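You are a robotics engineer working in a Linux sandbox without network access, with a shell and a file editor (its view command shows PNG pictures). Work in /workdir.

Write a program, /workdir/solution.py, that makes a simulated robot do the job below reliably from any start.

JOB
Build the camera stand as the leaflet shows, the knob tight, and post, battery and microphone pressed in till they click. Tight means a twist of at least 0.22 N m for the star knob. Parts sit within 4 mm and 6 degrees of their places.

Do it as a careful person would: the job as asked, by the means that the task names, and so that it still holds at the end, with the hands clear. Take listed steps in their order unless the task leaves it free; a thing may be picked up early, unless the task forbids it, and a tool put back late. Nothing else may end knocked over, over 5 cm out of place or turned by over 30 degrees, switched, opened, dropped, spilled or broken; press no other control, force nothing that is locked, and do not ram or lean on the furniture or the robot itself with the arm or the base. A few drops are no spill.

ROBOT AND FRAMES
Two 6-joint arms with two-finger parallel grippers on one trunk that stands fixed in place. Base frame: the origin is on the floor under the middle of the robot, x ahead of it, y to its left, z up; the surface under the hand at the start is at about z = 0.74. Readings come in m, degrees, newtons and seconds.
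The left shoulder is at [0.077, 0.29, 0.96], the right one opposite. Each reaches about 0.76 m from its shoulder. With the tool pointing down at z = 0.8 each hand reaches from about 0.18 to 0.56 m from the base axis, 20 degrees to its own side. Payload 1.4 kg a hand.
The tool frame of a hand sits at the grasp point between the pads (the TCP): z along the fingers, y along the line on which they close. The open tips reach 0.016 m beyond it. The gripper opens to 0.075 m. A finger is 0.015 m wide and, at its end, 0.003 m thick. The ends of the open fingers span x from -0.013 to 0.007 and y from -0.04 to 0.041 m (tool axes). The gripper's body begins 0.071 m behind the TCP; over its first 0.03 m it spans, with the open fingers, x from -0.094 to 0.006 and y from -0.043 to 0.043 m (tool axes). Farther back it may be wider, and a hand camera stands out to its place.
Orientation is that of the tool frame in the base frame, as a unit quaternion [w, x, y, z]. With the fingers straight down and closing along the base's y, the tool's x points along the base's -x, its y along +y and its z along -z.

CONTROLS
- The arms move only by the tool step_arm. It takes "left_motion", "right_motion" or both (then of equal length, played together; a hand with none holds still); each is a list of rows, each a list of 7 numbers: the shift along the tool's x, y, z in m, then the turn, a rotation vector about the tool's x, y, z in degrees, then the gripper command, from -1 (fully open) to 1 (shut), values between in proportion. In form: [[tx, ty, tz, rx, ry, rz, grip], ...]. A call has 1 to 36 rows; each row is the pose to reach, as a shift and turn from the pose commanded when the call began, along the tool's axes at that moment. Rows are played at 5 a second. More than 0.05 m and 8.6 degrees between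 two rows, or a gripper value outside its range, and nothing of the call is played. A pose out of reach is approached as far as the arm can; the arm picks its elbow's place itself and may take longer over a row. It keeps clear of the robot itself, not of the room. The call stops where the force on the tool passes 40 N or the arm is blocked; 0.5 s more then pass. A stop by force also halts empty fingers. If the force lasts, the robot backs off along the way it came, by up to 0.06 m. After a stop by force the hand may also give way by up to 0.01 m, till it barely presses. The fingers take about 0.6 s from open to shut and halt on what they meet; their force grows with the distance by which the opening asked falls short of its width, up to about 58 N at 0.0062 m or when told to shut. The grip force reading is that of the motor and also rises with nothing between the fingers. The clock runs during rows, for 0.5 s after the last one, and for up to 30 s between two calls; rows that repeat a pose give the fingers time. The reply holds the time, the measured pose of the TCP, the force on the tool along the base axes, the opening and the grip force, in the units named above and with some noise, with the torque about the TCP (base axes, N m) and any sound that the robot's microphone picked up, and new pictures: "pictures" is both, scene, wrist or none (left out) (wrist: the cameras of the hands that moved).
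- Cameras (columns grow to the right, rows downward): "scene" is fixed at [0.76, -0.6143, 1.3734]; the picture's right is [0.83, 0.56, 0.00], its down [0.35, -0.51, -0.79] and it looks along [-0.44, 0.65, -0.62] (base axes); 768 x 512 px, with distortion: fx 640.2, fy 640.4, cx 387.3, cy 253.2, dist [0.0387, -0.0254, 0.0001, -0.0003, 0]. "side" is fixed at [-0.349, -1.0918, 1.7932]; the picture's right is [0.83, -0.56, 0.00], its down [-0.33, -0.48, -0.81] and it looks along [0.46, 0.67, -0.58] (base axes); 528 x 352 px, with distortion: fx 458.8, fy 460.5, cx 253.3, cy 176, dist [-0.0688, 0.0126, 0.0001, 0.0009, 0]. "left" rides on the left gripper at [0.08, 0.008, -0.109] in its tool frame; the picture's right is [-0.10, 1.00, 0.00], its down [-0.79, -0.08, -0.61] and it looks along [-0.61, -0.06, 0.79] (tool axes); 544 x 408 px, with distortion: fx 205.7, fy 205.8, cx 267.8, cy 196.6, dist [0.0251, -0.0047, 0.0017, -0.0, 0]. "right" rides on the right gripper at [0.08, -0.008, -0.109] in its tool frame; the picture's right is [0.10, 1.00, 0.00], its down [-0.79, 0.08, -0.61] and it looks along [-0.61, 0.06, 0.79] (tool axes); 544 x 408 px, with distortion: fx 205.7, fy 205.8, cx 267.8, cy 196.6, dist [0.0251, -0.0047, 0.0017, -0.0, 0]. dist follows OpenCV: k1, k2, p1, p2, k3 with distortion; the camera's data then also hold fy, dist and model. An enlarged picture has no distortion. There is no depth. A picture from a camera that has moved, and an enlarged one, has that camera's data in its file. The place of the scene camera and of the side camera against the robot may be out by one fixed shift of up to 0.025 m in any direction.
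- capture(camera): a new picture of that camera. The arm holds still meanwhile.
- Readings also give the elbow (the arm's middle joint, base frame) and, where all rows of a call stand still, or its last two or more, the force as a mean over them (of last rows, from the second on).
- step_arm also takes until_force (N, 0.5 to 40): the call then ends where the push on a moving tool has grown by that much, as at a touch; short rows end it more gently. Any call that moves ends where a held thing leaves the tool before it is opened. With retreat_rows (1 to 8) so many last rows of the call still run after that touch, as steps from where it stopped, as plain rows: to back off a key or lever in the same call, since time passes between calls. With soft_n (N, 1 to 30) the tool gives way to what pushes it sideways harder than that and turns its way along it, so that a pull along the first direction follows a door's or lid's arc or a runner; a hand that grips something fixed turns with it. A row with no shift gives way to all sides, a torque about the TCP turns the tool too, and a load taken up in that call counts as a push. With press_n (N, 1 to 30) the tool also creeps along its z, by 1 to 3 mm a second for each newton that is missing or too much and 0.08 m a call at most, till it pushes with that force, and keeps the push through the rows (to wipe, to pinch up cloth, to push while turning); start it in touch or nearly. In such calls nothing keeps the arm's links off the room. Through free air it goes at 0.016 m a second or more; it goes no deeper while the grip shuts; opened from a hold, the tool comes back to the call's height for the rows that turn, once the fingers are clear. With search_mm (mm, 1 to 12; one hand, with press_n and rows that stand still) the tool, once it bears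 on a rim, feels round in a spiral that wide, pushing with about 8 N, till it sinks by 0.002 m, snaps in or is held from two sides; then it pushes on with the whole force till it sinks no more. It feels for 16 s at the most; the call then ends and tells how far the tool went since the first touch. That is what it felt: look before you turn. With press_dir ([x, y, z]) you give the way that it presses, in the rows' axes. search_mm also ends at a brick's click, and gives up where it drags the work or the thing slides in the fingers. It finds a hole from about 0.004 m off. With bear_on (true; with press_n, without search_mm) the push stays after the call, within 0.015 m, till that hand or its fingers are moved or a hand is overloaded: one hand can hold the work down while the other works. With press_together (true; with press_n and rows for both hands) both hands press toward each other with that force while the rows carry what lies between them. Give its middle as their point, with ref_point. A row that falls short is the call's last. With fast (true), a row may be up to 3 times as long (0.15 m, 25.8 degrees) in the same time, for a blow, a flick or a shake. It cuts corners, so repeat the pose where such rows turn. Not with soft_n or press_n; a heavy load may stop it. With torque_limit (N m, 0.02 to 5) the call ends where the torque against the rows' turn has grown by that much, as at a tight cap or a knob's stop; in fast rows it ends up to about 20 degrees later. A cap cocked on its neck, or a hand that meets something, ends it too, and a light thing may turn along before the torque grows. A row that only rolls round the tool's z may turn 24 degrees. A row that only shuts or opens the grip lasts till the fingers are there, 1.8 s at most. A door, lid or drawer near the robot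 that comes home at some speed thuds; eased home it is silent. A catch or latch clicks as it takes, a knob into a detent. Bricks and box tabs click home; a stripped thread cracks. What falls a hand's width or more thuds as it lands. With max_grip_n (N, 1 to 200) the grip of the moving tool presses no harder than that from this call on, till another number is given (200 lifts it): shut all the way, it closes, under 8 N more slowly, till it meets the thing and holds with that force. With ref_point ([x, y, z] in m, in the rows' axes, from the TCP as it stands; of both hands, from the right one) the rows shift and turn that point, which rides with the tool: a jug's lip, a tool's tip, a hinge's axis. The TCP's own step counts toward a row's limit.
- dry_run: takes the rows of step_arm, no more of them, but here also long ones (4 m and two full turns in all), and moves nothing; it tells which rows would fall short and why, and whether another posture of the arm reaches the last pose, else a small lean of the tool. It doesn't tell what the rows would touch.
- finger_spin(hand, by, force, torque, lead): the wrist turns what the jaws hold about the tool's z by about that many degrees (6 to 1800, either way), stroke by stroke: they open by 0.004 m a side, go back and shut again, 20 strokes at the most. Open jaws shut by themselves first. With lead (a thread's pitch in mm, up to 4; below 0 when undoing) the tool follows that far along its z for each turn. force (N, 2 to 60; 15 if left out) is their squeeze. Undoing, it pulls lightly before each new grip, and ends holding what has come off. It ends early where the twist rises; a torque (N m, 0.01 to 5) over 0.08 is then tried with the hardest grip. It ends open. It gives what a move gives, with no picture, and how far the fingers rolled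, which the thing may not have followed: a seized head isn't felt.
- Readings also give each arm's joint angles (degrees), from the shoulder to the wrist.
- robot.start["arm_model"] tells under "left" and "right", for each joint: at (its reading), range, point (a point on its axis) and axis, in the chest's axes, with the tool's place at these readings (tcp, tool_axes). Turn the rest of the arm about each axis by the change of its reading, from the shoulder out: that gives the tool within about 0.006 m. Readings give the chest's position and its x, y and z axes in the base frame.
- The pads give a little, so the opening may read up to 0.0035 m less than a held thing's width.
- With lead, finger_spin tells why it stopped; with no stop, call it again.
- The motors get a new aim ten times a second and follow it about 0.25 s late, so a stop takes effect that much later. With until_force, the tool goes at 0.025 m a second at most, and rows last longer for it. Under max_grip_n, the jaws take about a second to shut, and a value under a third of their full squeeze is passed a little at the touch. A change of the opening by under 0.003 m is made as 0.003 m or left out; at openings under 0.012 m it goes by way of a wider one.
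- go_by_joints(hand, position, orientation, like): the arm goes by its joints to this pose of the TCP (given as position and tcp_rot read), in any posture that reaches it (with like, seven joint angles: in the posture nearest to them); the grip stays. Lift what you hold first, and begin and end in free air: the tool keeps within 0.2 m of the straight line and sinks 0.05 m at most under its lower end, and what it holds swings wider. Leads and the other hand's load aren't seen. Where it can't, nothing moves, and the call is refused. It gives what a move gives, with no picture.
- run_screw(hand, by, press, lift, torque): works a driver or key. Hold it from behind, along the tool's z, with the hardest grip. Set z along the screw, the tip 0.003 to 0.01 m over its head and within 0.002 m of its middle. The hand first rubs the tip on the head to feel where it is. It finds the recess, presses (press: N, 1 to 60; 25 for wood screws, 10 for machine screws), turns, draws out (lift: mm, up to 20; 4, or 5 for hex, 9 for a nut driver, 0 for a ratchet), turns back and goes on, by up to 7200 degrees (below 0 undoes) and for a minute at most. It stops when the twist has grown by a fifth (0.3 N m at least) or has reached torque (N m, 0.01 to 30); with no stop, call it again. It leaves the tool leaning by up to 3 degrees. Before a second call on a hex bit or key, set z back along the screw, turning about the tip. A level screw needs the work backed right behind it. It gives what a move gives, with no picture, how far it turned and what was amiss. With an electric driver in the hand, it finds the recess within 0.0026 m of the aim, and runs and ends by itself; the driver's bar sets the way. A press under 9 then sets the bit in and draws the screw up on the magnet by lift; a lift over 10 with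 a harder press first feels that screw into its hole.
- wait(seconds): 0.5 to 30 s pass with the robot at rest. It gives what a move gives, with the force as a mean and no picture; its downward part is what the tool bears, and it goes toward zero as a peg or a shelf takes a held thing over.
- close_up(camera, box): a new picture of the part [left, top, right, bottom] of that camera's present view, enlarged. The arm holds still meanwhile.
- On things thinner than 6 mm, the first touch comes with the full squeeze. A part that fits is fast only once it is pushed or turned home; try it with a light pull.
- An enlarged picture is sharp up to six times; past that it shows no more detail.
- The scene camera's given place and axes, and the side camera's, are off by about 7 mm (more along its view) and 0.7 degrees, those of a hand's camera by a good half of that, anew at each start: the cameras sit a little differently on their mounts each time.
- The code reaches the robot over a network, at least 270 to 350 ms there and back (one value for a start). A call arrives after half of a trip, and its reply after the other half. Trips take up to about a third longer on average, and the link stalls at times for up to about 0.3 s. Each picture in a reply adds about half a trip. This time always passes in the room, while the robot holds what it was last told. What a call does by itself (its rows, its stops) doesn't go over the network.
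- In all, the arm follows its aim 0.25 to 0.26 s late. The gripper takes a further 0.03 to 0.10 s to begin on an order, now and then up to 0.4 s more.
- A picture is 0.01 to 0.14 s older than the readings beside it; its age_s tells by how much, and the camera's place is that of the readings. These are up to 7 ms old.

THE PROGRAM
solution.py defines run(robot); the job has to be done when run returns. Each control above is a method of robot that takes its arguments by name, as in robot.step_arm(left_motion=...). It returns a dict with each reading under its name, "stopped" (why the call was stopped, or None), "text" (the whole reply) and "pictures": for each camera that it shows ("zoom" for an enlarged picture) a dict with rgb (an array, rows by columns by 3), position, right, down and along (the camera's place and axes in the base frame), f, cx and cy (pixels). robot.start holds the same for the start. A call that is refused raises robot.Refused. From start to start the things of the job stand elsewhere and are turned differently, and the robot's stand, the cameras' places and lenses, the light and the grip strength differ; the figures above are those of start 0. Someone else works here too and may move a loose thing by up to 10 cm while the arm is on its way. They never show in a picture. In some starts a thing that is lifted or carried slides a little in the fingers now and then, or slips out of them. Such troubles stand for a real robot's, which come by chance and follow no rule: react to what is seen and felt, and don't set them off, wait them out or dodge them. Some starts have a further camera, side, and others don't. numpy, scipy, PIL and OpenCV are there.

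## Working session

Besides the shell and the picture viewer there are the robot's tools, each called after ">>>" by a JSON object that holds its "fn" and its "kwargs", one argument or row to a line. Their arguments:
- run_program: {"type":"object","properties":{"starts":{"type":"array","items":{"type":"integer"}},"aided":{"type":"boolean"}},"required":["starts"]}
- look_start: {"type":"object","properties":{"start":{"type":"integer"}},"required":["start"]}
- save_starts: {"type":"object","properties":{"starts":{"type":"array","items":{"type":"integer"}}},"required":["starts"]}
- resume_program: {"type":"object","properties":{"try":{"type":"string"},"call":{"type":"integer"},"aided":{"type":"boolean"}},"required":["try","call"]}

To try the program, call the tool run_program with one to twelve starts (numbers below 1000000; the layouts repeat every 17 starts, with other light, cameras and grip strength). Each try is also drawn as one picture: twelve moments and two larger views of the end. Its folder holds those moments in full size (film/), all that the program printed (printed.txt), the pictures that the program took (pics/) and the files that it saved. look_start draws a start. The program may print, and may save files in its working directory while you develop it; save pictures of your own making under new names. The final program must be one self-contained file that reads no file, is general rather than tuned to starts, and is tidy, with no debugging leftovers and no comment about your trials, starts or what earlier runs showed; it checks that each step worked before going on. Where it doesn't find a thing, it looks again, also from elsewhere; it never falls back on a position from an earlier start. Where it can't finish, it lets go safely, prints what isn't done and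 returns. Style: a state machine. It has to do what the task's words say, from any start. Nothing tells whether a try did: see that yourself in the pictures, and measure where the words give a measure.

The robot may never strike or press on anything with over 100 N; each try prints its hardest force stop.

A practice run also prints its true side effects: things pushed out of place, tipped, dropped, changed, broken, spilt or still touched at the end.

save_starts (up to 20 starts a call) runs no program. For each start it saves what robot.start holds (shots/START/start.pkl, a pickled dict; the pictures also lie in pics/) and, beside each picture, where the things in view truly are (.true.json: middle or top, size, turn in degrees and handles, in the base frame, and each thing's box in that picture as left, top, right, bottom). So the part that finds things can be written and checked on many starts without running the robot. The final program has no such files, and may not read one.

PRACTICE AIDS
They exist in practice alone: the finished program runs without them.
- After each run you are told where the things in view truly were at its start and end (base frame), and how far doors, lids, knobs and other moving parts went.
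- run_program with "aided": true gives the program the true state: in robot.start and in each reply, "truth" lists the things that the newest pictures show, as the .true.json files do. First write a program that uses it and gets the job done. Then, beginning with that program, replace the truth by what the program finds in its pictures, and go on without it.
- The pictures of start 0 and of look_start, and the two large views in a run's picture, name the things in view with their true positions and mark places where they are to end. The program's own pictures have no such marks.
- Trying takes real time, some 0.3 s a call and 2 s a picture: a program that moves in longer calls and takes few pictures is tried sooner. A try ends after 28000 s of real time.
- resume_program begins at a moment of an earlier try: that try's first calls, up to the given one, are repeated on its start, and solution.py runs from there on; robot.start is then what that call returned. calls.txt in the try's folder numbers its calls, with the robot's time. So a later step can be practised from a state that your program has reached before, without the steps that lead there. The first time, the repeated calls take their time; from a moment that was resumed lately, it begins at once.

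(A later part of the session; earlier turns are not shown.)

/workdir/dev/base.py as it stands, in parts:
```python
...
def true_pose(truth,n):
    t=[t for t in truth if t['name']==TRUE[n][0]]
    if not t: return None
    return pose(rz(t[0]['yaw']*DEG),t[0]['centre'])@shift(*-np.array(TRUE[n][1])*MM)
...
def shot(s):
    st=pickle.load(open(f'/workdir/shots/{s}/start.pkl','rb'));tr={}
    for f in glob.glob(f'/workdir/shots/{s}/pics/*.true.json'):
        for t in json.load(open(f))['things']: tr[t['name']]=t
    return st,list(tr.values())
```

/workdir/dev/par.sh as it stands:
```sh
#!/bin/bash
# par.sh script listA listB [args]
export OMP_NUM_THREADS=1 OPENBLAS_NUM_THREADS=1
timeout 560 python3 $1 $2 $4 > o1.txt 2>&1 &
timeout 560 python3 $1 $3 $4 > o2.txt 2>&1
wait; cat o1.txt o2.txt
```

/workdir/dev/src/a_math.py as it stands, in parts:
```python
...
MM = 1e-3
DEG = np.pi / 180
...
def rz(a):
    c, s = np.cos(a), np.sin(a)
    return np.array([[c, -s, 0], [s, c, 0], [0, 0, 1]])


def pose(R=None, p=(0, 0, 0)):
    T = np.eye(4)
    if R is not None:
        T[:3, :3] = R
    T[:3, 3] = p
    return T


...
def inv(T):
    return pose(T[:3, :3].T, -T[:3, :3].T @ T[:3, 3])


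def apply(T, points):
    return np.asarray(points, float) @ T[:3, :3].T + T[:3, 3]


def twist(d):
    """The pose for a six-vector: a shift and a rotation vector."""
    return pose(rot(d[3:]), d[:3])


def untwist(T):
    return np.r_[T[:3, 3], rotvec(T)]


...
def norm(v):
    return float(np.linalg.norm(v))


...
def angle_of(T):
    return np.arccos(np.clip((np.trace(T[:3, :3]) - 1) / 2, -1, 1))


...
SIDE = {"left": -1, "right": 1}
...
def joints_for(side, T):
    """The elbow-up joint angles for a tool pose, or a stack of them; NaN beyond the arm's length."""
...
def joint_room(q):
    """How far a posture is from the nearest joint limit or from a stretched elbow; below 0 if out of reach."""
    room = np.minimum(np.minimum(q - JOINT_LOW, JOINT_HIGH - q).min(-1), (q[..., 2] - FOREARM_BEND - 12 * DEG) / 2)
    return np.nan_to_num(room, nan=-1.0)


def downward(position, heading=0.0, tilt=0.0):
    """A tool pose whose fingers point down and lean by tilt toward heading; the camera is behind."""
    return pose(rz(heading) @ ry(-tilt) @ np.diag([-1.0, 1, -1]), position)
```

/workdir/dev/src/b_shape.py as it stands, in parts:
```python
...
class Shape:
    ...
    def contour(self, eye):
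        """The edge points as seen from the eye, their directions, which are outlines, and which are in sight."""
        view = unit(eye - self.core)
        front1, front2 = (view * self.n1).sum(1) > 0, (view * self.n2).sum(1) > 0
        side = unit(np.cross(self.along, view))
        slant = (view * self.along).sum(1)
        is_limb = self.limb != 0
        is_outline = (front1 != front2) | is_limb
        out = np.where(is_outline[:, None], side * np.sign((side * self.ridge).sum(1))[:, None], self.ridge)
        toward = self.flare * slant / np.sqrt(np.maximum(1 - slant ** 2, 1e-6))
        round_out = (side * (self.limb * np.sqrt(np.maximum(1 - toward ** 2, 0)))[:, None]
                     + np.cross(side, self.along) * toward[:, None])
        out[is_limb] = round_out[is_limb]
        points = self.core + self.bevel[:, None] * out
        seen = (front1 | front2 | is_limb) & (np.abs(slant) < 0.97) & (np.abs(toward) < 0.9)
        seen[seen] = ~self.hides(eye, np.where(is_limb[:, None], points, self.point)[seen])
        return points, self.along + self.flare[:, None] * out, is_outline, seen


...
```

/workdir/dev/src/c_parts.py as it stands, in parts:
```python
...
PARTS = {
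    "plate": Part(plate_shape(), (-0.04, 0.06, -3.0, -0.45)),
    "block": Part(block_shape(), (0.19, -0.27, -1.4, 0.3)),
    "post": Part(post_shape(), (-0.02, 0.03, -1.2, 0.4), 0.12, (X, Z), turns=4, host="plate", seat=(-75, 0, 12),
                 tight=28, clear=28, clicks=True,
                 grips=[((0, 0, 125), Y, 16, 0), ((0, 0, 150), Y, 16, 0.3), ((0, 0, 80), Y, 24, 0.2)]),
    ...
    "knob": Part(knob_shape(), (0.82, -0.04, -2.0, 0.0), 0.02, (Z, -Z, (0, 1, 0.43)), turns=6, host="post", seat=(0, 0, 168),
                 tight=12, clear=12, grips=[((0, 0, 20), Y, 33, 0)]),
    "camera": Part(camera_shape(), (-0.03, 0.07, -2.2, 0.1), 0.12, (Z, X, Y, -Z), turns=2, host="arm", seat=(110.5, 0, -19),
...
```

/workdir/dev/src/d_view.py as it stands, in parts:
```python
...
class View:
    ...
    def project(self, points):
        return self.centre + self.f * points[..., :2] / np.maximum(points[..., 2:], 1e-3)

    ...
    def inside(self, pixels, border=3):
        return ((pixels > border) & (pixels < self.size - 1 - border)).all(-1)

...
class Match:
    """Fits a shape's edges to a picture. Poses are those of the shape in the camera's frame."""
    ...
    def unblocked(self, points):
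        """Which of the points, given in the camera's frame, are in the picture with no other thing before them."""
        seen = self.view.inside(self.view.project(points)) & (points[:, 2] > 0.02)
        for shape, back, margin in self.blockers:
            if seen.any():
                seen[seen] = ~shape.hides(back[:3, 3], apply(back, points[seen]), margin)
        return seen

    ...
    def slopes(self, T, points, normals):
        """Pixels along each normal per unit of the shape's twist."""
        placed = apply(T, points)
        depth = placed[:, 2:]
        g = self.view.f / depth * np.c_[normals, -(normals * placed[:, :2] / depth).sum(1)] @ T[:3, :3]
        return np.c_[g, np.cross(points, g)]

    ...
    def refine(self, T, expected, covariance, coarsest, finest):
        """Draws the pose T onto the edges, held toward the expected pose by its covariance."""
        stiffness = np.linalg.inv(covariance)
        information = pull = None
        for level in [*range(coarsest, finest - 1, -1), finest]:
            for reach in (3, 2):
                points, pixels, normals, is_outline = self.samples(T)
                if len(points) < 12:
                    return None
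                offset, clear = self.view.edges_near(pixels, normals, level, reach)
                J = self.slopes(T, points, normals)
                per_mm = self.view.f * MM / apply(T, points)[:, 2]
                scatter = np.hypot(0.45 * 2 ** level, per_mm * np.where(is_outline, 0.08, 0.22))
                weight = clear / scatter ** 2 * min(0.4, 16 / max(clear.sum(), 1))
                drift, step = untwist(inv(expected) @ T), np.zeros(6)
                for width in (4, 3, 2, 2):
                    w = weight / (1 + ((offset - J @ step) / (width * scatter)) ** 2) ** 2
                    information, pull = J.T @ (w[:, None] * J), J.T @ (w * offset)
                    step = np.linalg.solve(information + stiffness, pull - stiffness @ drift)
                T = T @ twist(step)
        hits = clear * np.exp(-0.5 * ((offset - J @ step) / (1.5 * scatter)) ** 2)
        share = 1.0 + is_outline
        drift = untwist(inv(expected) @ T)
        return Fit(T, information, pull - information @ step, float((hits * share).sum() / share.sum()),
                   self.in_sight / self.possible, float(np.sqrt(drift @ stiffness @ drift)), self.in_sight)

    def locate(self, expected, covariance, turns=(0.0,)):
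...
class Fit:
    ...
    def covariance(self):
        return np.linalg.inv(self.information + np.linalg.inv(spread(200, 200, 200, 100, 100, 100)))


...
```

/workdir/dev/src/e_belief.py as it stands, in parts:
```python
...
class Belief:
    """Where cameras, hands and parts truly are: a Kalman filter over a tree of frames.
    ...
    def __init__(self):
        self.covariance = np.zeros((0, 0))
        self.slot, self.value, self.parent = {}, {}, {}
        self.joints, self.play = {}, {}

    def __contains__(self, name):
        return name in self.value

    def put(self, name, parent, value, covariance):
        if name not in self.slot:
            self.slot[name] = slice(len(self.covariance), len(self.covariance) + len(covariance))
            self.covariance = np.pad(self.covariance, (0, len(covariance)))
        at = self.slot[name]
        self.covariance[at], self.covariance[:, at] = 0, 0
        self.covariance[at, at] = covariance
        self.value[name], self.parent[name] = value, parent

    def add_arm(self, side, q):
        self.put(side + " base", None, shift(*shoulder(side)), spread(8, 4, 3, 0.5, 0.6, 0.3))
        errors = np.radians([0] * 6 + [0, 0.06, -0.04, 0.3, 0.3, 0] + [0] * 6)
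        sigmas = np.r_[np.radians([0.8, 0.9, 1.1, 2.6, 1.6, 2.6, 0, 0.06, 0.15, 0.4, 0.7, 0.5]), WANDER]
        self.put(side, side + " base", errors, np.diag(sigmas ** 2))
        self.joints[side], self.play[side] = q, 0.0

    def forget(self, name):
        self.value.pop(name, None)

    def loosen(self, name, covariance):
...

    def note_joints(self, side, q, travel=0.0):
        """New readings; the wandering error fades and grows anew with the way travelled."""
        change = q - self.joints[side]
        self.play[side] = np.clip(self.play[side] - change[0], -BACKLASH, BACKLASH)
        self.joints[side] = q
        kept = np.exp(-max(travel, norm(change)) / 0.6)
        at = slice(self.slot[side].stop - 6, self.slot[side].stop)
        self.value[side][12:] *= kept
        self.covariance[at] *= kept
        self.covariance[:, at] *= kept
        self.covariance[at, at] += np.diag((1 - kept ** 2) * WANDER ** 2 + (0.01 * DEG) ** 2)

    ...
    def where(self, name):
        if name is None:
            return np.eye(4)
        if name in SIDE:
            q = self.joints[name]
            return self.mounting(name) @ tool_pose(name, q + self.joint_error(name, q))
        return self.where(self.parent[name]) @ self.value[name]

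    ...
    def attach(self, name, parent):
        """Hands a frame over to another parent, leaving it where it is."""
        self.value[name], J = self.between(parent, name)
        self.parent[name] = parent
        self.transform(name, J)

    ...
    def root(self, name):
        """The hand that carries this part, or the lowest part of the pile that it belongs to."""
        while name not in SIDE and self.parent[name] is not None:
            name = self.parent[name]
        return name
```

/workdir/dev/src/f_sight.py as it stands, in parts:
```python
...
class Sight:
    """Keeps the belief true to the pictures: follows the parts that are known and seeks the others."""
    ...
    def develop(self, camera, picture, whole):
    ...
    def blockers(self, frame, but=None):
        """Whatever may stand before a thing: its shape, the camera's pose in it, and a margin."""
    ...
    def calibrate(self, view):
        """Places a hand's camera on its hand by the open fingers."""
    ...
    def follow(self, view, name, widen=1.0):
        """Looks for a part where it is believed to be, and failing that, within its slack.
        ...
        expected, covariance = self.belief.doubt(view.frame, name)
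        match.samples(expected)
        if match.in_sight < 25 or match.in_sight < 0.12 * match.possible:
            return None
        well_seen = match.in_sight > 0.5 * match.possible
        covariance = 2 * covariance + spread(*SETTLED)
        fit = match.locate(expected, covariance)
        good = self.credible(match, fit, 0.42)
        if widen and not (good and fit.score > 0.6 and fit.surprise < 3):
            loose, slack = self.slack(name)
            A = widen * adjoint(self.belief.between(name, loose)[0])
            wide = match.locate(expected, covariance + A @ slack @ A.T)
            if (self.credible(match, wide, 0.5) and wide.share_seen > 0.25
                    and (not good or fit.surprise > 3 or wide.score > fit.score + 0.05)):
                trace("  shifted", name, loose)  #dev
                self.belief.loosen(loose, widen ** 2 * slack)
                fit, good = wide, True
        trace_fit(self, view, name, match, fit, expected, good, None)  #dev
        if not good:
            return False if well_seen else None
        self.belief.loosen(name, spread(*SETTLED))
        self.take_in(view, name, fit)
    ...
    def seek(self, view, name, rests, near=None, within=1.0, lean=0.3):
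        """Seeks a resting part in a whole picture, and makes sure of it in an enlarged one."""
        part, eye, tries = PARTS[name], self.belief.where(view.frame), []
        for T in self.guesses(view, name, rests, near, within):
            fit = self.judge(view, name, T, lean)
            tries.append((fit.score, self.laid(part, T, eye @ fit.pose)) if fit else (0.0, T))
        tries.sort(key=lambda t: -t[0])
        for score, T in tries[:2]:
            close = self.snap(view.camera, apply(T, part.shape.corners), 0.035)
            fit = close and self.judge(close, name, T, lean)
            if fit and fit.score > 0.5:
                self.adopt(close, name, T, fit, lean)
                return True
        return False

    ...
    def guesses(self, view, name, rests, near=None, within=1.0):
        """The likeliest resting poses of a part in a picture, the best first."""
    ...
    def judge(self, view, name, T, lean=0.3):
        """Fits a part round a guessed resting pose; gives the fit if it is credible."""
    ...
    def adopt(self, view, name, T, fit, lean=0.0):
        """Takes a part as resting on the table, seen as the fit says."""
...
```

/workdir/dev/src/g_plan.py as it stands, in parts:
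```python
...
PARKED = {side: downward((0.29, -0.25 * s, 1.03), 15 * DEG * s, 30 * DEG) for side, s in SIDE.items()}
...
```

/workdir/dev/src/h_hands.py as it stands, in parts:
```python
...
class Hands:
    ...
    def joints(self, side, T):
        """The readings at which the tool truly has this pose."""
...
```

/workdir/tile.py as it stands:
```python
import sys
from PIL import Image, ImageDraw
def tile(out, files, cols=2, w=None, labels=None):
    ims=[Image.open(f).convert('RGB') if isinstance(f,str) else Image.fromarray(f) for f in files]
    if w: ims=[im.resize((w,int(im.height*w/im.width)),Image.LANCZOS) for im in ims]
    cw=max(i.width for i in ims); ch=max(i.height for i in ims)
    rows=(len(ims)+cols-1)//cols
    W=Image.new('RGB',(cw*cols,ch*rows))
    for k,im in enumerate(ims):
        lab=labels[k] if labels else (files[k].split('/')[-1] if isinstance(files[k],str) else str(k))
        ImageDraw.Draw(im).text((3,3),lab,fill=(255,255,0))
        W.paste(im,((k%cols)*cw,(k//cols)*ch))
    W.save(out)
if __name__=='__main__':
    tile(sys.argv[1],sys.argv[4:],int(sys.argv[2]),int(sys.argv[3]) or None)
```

```bash
cd /workdir; python3 tile.py view/v.png 3 500 runs/010_start0/ov/{167,168,169}.jpg; grep -n "fit" runs/010_start0/log.txt | awk '$1 ~ /:50[6]/' | cut -c1-140; sed -n 1,3p runs/010_start0/calls.txt; ls runs/010_start0; head -30 runs/010_start6/log.txt | cut -c1-150; grep -n "post\|block" runs/010_start6/log.txt | cut -c1-150 | tail -12
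```

```text
762:506   fit 224 right camera OK  s0.70 n348 seen0.87 sur0.5 tint0.92 c0.00 [-0.4 -0.3 -0.7] [0.  0.4 0. ] 
764:506   fit 224 right arm OK  s0.75 n167 seen0.27 sur1.8 tint0.99 c0.00 [ 0.9  0.4 -1.1] [0. 0. 0.] 
766:506   fit 225 scene camera OK  s0.56 n354 seen0.79 sur1.0 tint0.97 c0.00 [ 3.8 -2.4  0.2] [-0.  -0.1 -0.3] 
769:506   fit 225 scene arm OK  s0.63 n285 seen0.47 sur1.0 tint0.98 c0.00 [-4.   2.2 -0.1] [-0.  -0.   0.3] 
1 1.6 s close_up
2 4.0 s close_up
3 4.6 s close_up
calls.txt
film
film.png
log.txt
moves.pkl
ov
pics
printed.txt
solution.py
0 == survey None
0 fingers left 0.83
0 fingers right 0.65
0 guesses scene plate [(0.32, [775.0, -158.0]), (0.29, [378.0, 92.0]), (0.29, [383.0, 54.0]), (0.27, [766.0, -129.0])]
0   fit 1 scene plate BAD s0.34 n825 seen1.00 sur2.8 tint0.41 c0.00 [-23.2 -30.3  26.6] [ 0.1 -0.  -6.2] judge
0   fit 1 scene plate OK  s0.43 n810 seen0.98 sur3.6 tint0.92 c0.00 [ -0.3 -60.1  19.5] [ 0.  -0.1 -2.5] judge
0   fit 1 scene plate OK  s0.65 n804 seen0.99 sur1.8 tint0.82 c0.00 [ -5.4 -23.2  20.5] [0.3 0.  2.4] judge
0   fit 1 scene plate BAD s0.28 n825 seen1.00 sur3.3 tint0.46 c0.00 [-10.1 -57.4  22.4] [-0.3 -0.   0.5] judge
0   fit 2 scene plate OK  s0.64 n805 seen0.99 sur1.3 tint0.80 c0.00 [-0.1 -2.1 21.5] [0.6 0.  0.1] judge
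0   fit 1 scene plate OK  s0.61 n812 seen1.00 sur0.5 tint0.86 c0.00 [-0.   0.1  0. ] [-0.  0. -0.] 
0   fit 3 right plate OK  s0.61 n675 seen0.88 sur0.6 tint0.81 c0.00 [11.6 -7.2  1.3] [ 0.7 -0.6 -1. ] 
0   fit 4 left plate OK  s0.54 n815 seen0.97 sur1.1 tint0.87 c0.00 [  4.4   4.2 -13.4] [2.  0.3 0.7] 
0   fit 5 side plate OK  s0.60 n812 seen1.00 sur0.6 tint0.97 c0.00 [ 0.   8.  11.3] [ 0.1 -0.1 -0. ] 
0 guesses scene block [(0.15, [467.0, 286.0]), (0.13, [223.0, -172.0]), (0.12, [245.0, 202.0]), (0.12, [574.0, 325.0])]
0   fit 1 scene block BAD s0.21 n279 seen0.89 sur3.8 tint0.64 c0.00 [ -3.2 -25.   -0.7] [-0.2  0.1  1.2] judge
0   fit 1 scene block BAD s0.22 n301 seen1.00 sur3.7 tint0.19 c0.00 [-3.5 23.8  0.6] [ 0.   0.1 -1.1] judge
0   fit 1 scene block BAD s0.18 n296 seen1.00 sur3.2 tint0.13 c0.00 [-10.4   5.1   0.4] [ -0.1   0.1 -16.3] judge
0   fit 1 scene block BAD s0.26 n229 seen1.00 sur3.4 tint0.22 c0.00 [ -5.3 -21.2  -1.3] [-0.1  0.2  3.5] judge
0   fit 6 scene block BAD s0.15 n269 seen0.86 sur3.4 tint0.54 c0.00 [ -3.  -21.5  -0.8] [-0.2  0.1 -4.5] judge
0   fit 7 scene block BAD s0.19 n301 seen1.00 sur4.0 tint0.19 c0.00 [-6.2 22.   2.7] [-0.1  0.2 -2.4] judge
0 guesses left block [(0.18, [565.0, 217.0]), (0.17, [419.0, 220.0]), (0.16, [502.0, -422.0]), (0.15, [502.0, -395.0])]
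0   fit 4 left block BAD s0.41 n299 seen1.00 sur1.0 tint0.91 c0.00 [-0.7  1.  -2.5] [-0.2  0.3  4.3] judge
0   fit 4 left block BAD s0.31 n318 seen1.00 sur1.9 tint0.87 c0.00 [11.4  1.5  0.7] [-0.1 -0.7 -6.9] judge
0   fit 4 left block BAD s0.16 n222 seen0.76 sur1.7 tint0.84 c0.00 [-0.9 10.1 -3.6] [0.5 0.  2.5] judge
0   fit 4 left block BAD s0.16 n221 seen0.75 sur1.3 tint0.83 c0.00 [-5.5 -6.4  2.2] [-0.4 -0.1  2.9] judge
0   fit 8 left block BAD s0.37 n299 seen1.00 sur1.1 tint0.90 c0.00 [-2.1  2.9  1.1] [ 0.1 -0.4  4.6] judge
0   fit 9 left block BAD s0.37 n318 seen1.00 sur2.1 tint0.87 c0.00 [14.3  1.9 -1.3] [-0.1 -0.6 -6.1] judge
0 guesses right block [(0.24, [459.0, 245.0]), (0.18, [419.0, 220.0]), (0.18, [456.0, 195.0]), (0.17, [441.0, 180.0])]
0   fit 3 right block BAD s0.19 n279 seen0.94 sur1.2 tint0.84 c0.00 [-5.2 -2.2 -1.3] [-0.3 -0.1  4.4] judge
0   fit 3 right block BAD s0.21 n297 seen0.94 sur1.3 tint0.83 c0.00 [ 4.9 -4.8 -0.2] [0.  0.  5.6] judge
68:16   fit 22 right block BAD s0.27 n248 seen0.83 sur0.8 tint1.00 c0.00 [-1.5  0.3  0.9] [-0.3 -0.  -1.1] judge
69:16   fit 23 right block BAD s0.18 n224 seen0.77 sur1.6 tint0.75 c0.00 [-3.9 -3.3 -2.7] [ 0.3 -0.  -5. ] judge
70:16 guesses side block [(0.14, [270.0, -451.0]), (0.14, [243.0, 147.0]), (0.13, [798.0, -421.0]), (0.12, [239.0, -488.0])]
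71:16   fit 17 side block BAD s0.27 n300 seen1.00 sur2.8 tint0.87 c0.00 [  1.1 -19.9   3.7] [ 0.2 -0.3 -0.1] judge
72:16   fit 17 side block BAD s0.28 n203 seen0.79 sur0.9 tint0.30 c0.00 [2.9 4.  0.5] [0.1 0.1 0.5] judge
73:16   fit 17 side block BAD s0.23 n316 seen1.00 sur0.7 tint0.21 c0.00 [-1.5  0.3 -0.8] [ 0.  -0.   3.5] judge
74:16   fit 17 side block BAD s0.16 n318 seen1.00 sur1.1 tint0.75 c0.00 [0.1 4.  2.2] [-0.1  0.1  2.6] judge
75:16   fit 24 side block BAD s0.17 n300 seen1.00 sur1.6 tint0.94 c0.00 [ 1.9 10.9 -3.8] [-0.1 -0.4 -2.8] judge
76:16   fit 25 side block BAD s0.13 n245 seen0.78 sur1.4 tint0.12 c0.00 [-3.5 -3.   1.3] [0.  0.1 7.7] judge
135:16 belief plate [382.0, 12.0, 760.0] -85 block MISSING post MISSING lamp [544.0, -1.0, 750.0] -83 spacer [245.0, 206.0, 754.0] 32 arm [242.0, -90.
137:16 == choose post
158:KeyError: 'post'
```

View /workdir/view/v.png

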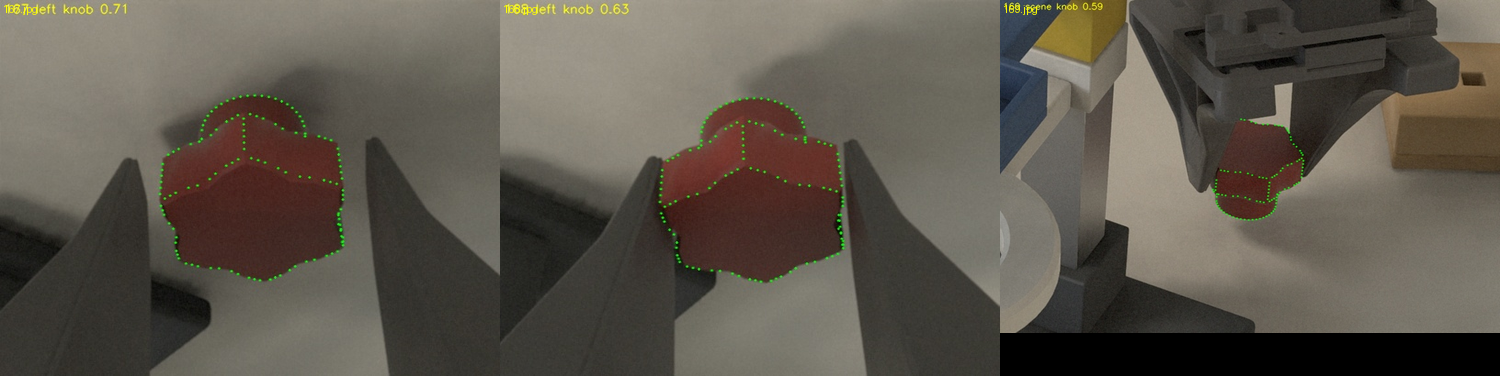

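```bash
cd /workdir; sed -n 50,70p runs/010_start6/log.txt | cut -c1-150; python3 tile.py view/w.png 3 500 runs/010_start6/ov/{014,016,008,018,020,021}.jpg
```

```text
16 guesses scene block [(0.13, [551.0, 249.0]), (0.12, [540.0, 190.0]), (0.12, [339.0, -126.0]), (0.11, [409.0, -176.0])]
16   fit 14 scene block BAD s0.20 n241 seen0.96 sur6.2 tint0.47 c0.00 [-10.6 -33.3  -1.5] [-0.1  0.2 -8. ] judge
16   fit 14 scene block BAD s0.22 n313 seen1.00 sur1.6 tint0.50 c0.00 [-2.3  6.6  0.2] [ 0.1 -0.1  6.3] judge
16   fit 14 scene block BAD s0.27 n317 seen1.00 sur0.6 tint0.04 c0.00 [ 1.3 -0.1 -0.1] [-0.   0.1 -1.9] judge
16   fit 18 scene block BAD s0.18 n311 seen0.99 sur6.6 tint0.40 c0.00 [ -9.8 -34.8  -1.4] [ -0.1   0.3 -12.3] judge
16   fit 19 scene block BAD s0.26 n313 seen1.00 sur3.1 tint0.46 c0.00 [ 1.7 17.7  0.4] [-0.1 -0.1 -3.3] judge
16 guesses left block [(0.2, [565.0, 217.0]), (0.19, [493.0, 223.0]), (0.17, [425.0, 226.0]), (0.15, [456.0, 195.0])]
16   fit 16 left block BAD s0.37 n296 seen1.00 sur0.8 tint0.92 c0.00 [-3.2  0.6 -1.4] [-0.2  0.2  2. ] judge
16   fit 16 left block OK  s0.46 n299 seen1.00 sur0.9 tint1.00 c0.00 [ 2.8 -2.8  0.1] [-0.1 -0.1  3.4] judge
16   fit 16 left block BAD s0.24 n318 seen1.00 sur1.2 tint0.87 c0.00 [ 4.7 -3.6  0.6] [-0.  -0.2  4.6] judge
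16   fit 16 left block BAD s0.20 n301 seen1.00 sur1.3 tint0.70 c0.00 [3.  2.5 0.7] [ 0.  -0.   7.1] judge
16   fit 20 left block BAD s0.39 n299 seen1.00 sur1.2 tint1.00 c0.00 [0.1 1.6 1.8] [-0.1 -0.3  1.1] judge
16   fit 21 left block BAD s0.35 n297 seen1.00 sur1.3 tint0.92 c0.00 [-3.9  4.   1.7] [ 0.2 -0.3  4.9] judge
16 guesses right block [(0.16, [391.0, -353.0]), (0.14, [357.0, -322.0]), (0.14, [672.0, -178.0]), (0.13, [792.0, -448.0])]
16   fit 15 right block BAD s0.29 n246 seen0.82 sur0.8 tint0.98 c0.00 [-2.4 -0.8  1. ] [-0.3  0.  -1.5] judge
16   fit 15 right block BAD s0.19 n223 seen0.76 sur1.7 tint0.75 c0.00 [-7.3 -3.4  2.2] [-0.3  0.1 -6.2] judge
16   fit 15 right block BAD s0.39 n296 seen1.00 sur3.2 tint0.05 c0.00 [17.3  6.1  3. ] [ 0.1 -0.5  7.8] judge
16   fit 15 right block BAD s0.21 n312 seen1.00 sur1.9 tint0.15 c0.00 [ 4.6 11.4 -2.5] [ 0.2  0.  -6.3] judge
16   fit 22 right block BAD s0.27 n248 seen0.83 sur0.8 tint1.00 c0.00 [-1.5  0.3  0.9] [-0.3 -0.  -1.1] judge
16   fit 23 right block BAD s0.18 n224 seen0.77 sur1.6 tint0.75 c0.00 [-3.9 -3.3 -2.7] [ 0.3 -0.  -5. ] judge
16 guesses side block [(0.14, [270.0, -451.0]), (0.14, [243.0, 147.0]), (0.13, [798.0, -421.0]), (0.12, [239.0, -488.0])]
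```

View /workdir/view/w.png

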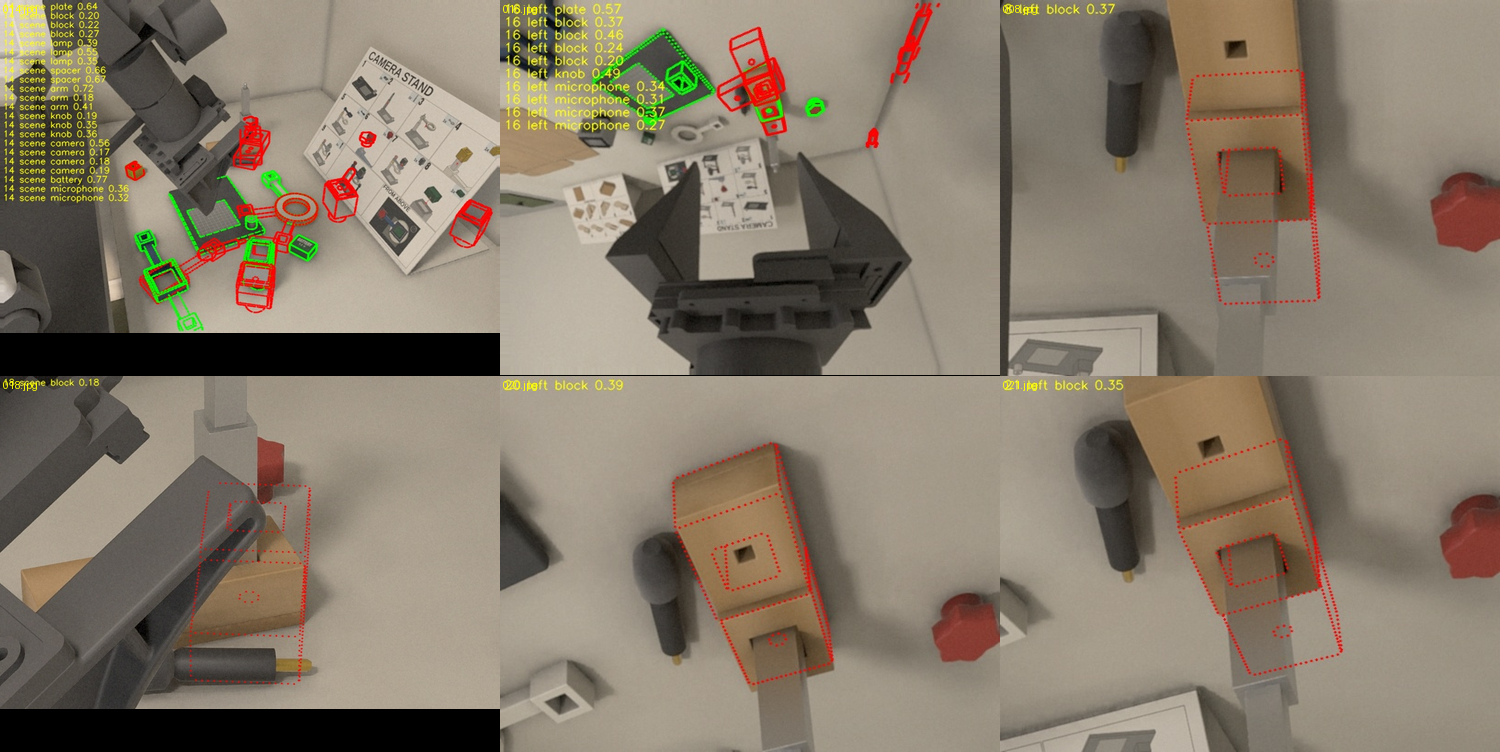

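```bash
cd /workdir/dev; cat > pk.py <<'E'
from base import *
class R: pass
cands={'old':((0.29,.25,1.03),15,30),'a':((0.25,.30,1.08),20,30),'b':((0.22,.36,1.05),25,25),'c':((0.26,.22,1.15),15,35),'d':((0.24,.30,1.00),20,15),'e':((0.22,.40,0.98),30,20),'f':((0.2,.28,1.10),20,20),'g':((0.30,.28,1.20),20,45)}
area=np.array([(x,y,z) for x in np.arange(.24,.68,.04) for y in np.arange(-.32,.36,.04) for z in (.76,)]+[(x,y,z) for x in np.arange(.37,.5,.04) for y in np.arange(-.24,.16,.04) for z in (.86,.93)])
res={k:[] for k in cands}
for s in range(0,51):
    st,tr=shot(s);rb=R();rb.start=st
    if s<17: print(s,np.round(st['pictures']['scene']['position'],2),'side' in st['pictures'],end='; ')
    b=Belief()
    for h in SIDE: b.add_arm(h,joints_for(h,PARKED[h]))
    S=Sight(rb,b,{h:.075 for h in SIDE})
    for k,(p,hd,t) in cands.items():
        for h,sg in SIDE.items(): b.joints[h]=joints_for(h,downward((p[0],-p[1]*sg,p[2]),hd*DEG*sg,t*DEG))
        P=apply(inv(b.where('scene')),area);v=S.lenses['scene'];ins=v.inside(v.project(P))
        res[k].append((Match(v,None,S.blockers('scene')).unblocked(P)).sum()/ins.sum())
print()
for k,(p,hd,t) in cands.items(): q=joints_for('right',downward((p[0],-p[1],p[2]),hd*DEG,t*DEG));print(k,np.degrees(q).round(),round(np.degrees(joint_room(q))),np.percentile(res[k],[0,10,50]))
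print(np.percentile(np.max(list(res.values()),0),[0,10,50]))
E
python3 pk.py
```

```text
0 [ 0.76 -0.61  1.37] True; 1 [ 0.56 -0.55  1.58] True; 2 [ 0.29 -0.7   1.36] True; 3 [ 0.13 -0.86  1.71] True; 4 [ 0.74 -0.75  1.71] True; 5 [ 0.44 -0.56  1.48] True; 6 [ 0.21 -0.66  1.39] True; 7 [ 0.24 -0.95  1.59] True; 8 [ 0.17 -0.75  1.35] True; 9 [ 0.08 -0.6   1.35] True; 10 [ 0.69 -0.5   1.55] True; 11 [ 0.54 -0.49  1.58] True; 12 [ 0.78 -0.43  1.58] True; 13 [ 0.06 -0.83  1.65] True; 14 [ 0.6  -0.59  1.47] True; 15 [ 0.83 -0.61  1.85] True; 16 [ 0.22 -0.95  1.53] True; 
old [ 12. -25. 115.  60.  88.  -3.] 28 [0.58 0.73 0.95]
a [ -6. -29. 104.  77.  77. -23.] 11 [0.57 0.79 1.  ]
b [-29. -27. 109.  83.  70. -51.] 5 [0.34 0.72 1.  ]
c [ 24. -21.  84.  83.  95.   8.] 5 [0.87 0.98 1.  ]
d [ -0. -24. 118.  72.  85. -19.] 16 [0.44 0.69 0.98]
e [-36. -22. 121.  73.  72. -65.] 15 [0.2  0.68 1.  ]
f [  7. -28.  96.  93.  85. -13.] -5 [0.8  0.94 1.  ]
g [ -3. -17.  72.  83.  74. -17.] 5 [0.79 0.97 1.  ]
[0.87 1.   1.  ]
```

```bash
cd /workdir/dev; cat > ed.py <<'E'
def sub(f,*pairs):
    p='/workdir/dev/src/'+f;s=open(p).read()
    for a,b in zip(pairs[::2],pairs[1::2]):
        assert s.count(a)==1,(f,s.count(a),a[:80]);s=s.replace(a,b)
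    open(p,'w').write(s)
def between(f,a,b,new):
    p='/workdir/dev/src/'+f;s=open(p).read();assert s.count(a)==1,(f,s.count(a),a);i=s.index(a);j=s.index(b,i) if b else len(s)
    open(p,'w').write(s[:i]+new+s[j:])
E
python3 - <<'E'
from ed import *
sub('b_shape.py','''"""The edge points as seen from the eye, their directions, which are outlines, and which are in sight."""''',
 '''"""The edge points as seen from the eye, their directions, which are outlines, and which are in sight.

        Along an outline the shape is always on the same hand.
        """''',
 '''        return points, self.along + self.flare[:, None] * out, is_outline, seen''',
 '''        along = self.along + self.flare[:, None] * out
        return points, along * np.where((side * out).sum(1) < 0, -1, 1)[:, None], is_outline, seen''')
between('d_view.py','''                J = self.slopes(T, points, normals)
                per_mm''','''        hits = clear''','''                per_mm = self.view.f * MM / apply(T, points)[:, 2]
                swelling = is_outline * np.hypot(0.25 * 2 ** level, 0.07 * per_mm)
                J = np.c_[self.slopes(T, points, normals), swelling]
                scatter = np.hypot(0.45 * 2 ** level, per_mm * np.where(is_outline, 0.08, 0.22))
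                weight = clear / scatter ** 2 * min(0.4, 16 / max(clear.sum(), 1))
                drift, step = untwist(inv(expected) @ T), np.zeros(7)
                for width in (4, 3, 2, 2):
                    w = weight / (1 + ((offset - J @ step) / (width * scatter)) ** 2) ** 2
                    H, g = J.T @ (w[:, None] * J), J.T @ (w * offset)
                    coupling = H[6, :6] / (H[6, 6] + 1)
                    information, pull = H[:6, :6] - np.outer(H[6, :6], coupling), g[:6] - coupling * g[6]
                    step[:6] = np.linalg.solve(information + stiffness, pull - stiffness @ drift)
                    step[6] = g[6] / (H[6, 6] + 1) - coupling @ step[:6]
                T = T @ twist(step[:6])
''')
sub('d_view.py','pull - information @ step, float','pull - information @ step[:6], float',
 '''"""Draws the pose T onto the edges, held toward the expected pose by its covariance."""''',
 '''"""Draws the pose T onto the edges, held toward the expected pose by its covariance.

        A seventh unknown lets the outline swell or shrink a little, as blur and bevels make it do.
        """''')
sub('e_belief.py','''        self.joints, self.play = {}, {}
''','''        self.joints, self.play, self.lost = {}, {}, set()
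''','''        return name in self.value
''','''        return name in self.value and name not in self.lost and self.root(name) not in self.lost
''','''        self.value[name], self.parent[name] = value, parent
''','''        self.value[name], self.parent[name] = value, parent
        self.lost.discard(name)
''','''        self.value.pop(name, None)
''','''        """Marks a part as lost; its last pose stays as a hint."""
        self.attach(name, None)
        self.lost.add(name)
''','''    def note_joints(self, side, q, travel=0.0):''','''    def note_joints(self, side, q):''','np.exp(-max(travel, norm(change)) / 0.6)','np.exp(-norm(change) / 0.6)')
sub('c_parts.py','grips=[((0, 0, 20), Y, 33, 0)]','grips=[((0, 0, 20), Y, 38.5, 0)]')
sub('f_sight.py','''        if widen and not (good and fit.score > 0.6 and fit.surprise < 3):''','''        if widen and not (good and fit.score > 0.52 and fit.surprise < 3.2):''',
'''(not good or fit.surprise > 3 or wide.score > fit.score + 0.05)''','''(not good or fit.surprise > 3.2 or wide.score > fit.score + 0.12)''',
'''        for T in self.guesses(view, name, rests, near, within):
            fit = self.judge(view, name, T, lean)
''','''        guesses = self.guesses(view, name, rests, near, within)
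        for T in guesses + [T @ pose(rz(np.pi)) for T in guesses if name == "block"]:
            fit = self.judge(view, name, T, lean)
''','''            if fit and fit.score > 0.5:
                self.adopt''','''            if fit and fit.score > 0.46:
                self.adopt''')
E
cat > f5.py <<'E'
from base import *
class R: pass
for s in map(int,sys.argv[1].split(',')):
    st,tr=shot(s);rb=R();rb.start=st;b=Belief()
    for h in SIDE: b.add_arm(h,np.radians(np.delete(st[h+'_joint angles'],2)))
    S=Sight(rb,b,{h:.075 for h in SIDE});V={c:S.develop(c,p,True) for c,p in st['pictures'].items()};line=f'{s} '
    for h in SIDE: S.calibrate(V[h])
    for m in ('plate','block'):
        W=true_pose(tr,m)
        for c in ('scene','left','right'):
            if m in b: S.follow(V[c],m);continue
            g=S.guesses(V[c],m,PARTS[m].rests[:1]);g+=[T@pose(rz(np.pi)) for T in g if m=='block'];F=[(S.judge(V[c],m,T),T) for T in g];F=sorted([f for f in F if f[0]],key=lambda a:-a[0].score)
            if F:
                f,T=F[0];S.adopt(V[c],m,T,f);line+=f' {m} {c} '+' '.join('%.2f'%f.score for f,_ in F[:2])
        if m in b and W is not None: line+=' err %.0f %.0f'%(norm(b.where(m)[:3,3]-W[:3,3])*1e3,angle_of(inv(W)@b.where(m))/DEG)
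    print(line,flush=True)
E
./par.sh f5.py 0,1,2,3,4,5,6,7,8,23,25,40 9,10,11,12,13,14,15,16,30,33,47
```

```text
0  plate scene 0.64 err 1 0 block left 0.47 0.46 err 2 0
1  plate scene 0.66 err 3 0 block scene 0.70 0.46 err 4 0
2  plate scene 0.73 0.73 err 3 1 block left 0.64 0.48 err 4 1
3  plate scene 0.70 err 2 0 block left 0.51 0.50 err 4 1
4  plate scene 0.69 err 4 0 block scene 0.56 err 5 0
5  plate scene 0.44 err 9 179 block scene 0.63 0.46 err 3 0
6  plate scene 0.65 0.43 err 3 0 block left 0.63 0.55 err 3 0
7  plate scene 0.72 0.71 err 1 0 block scene 0.52 0.44 err 3 0
8  plate scene 0.75 0.74 err 9 0 block left 0.51 0.50 err 8 0
23  plate scene 0.65 err 7 0 block left 0.69 0.53 err 7 0
25  plate scene 0.72 err 7 1 block right 0.64 err 9 0
40  plate scene 0.68 0.67 err 11 0 block left 0.66 0.52 err 1 1
9  plate scene 0.73 err 7 0 block left 0.53 0.53 err 9 1
10  plate scene 0.62 err 5 0 block left 0.50 err 5 0
11  plate scene 0.68 err 5 1 block left 0.54 err 8 0
12  plate scene 0.69 err 3 1 block scene 0.53 0.47 err 4 0
13  plate scene 0.43 err 17 179 block left 0.62 0.62 err 13 1
14  plate scene 0.66 err 8 0 block left 0.66 0.53 err 9 2
15  plate scene 0.67 err 3 0 block scene 0.62 0.44 err 2 1
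16  plate scene 0.68 0.42 err 7 1 block scene 0.45 err 7 1
30  plate scene 0.70 err 4 0 block left 0.61 0.50 err 6 1
33  plate scene 0.69 0.58 err 7 0 block scene 0.62 err 8 0
47  plate scene 0.66 err 3 0 block left 0.55 err 3 0
```

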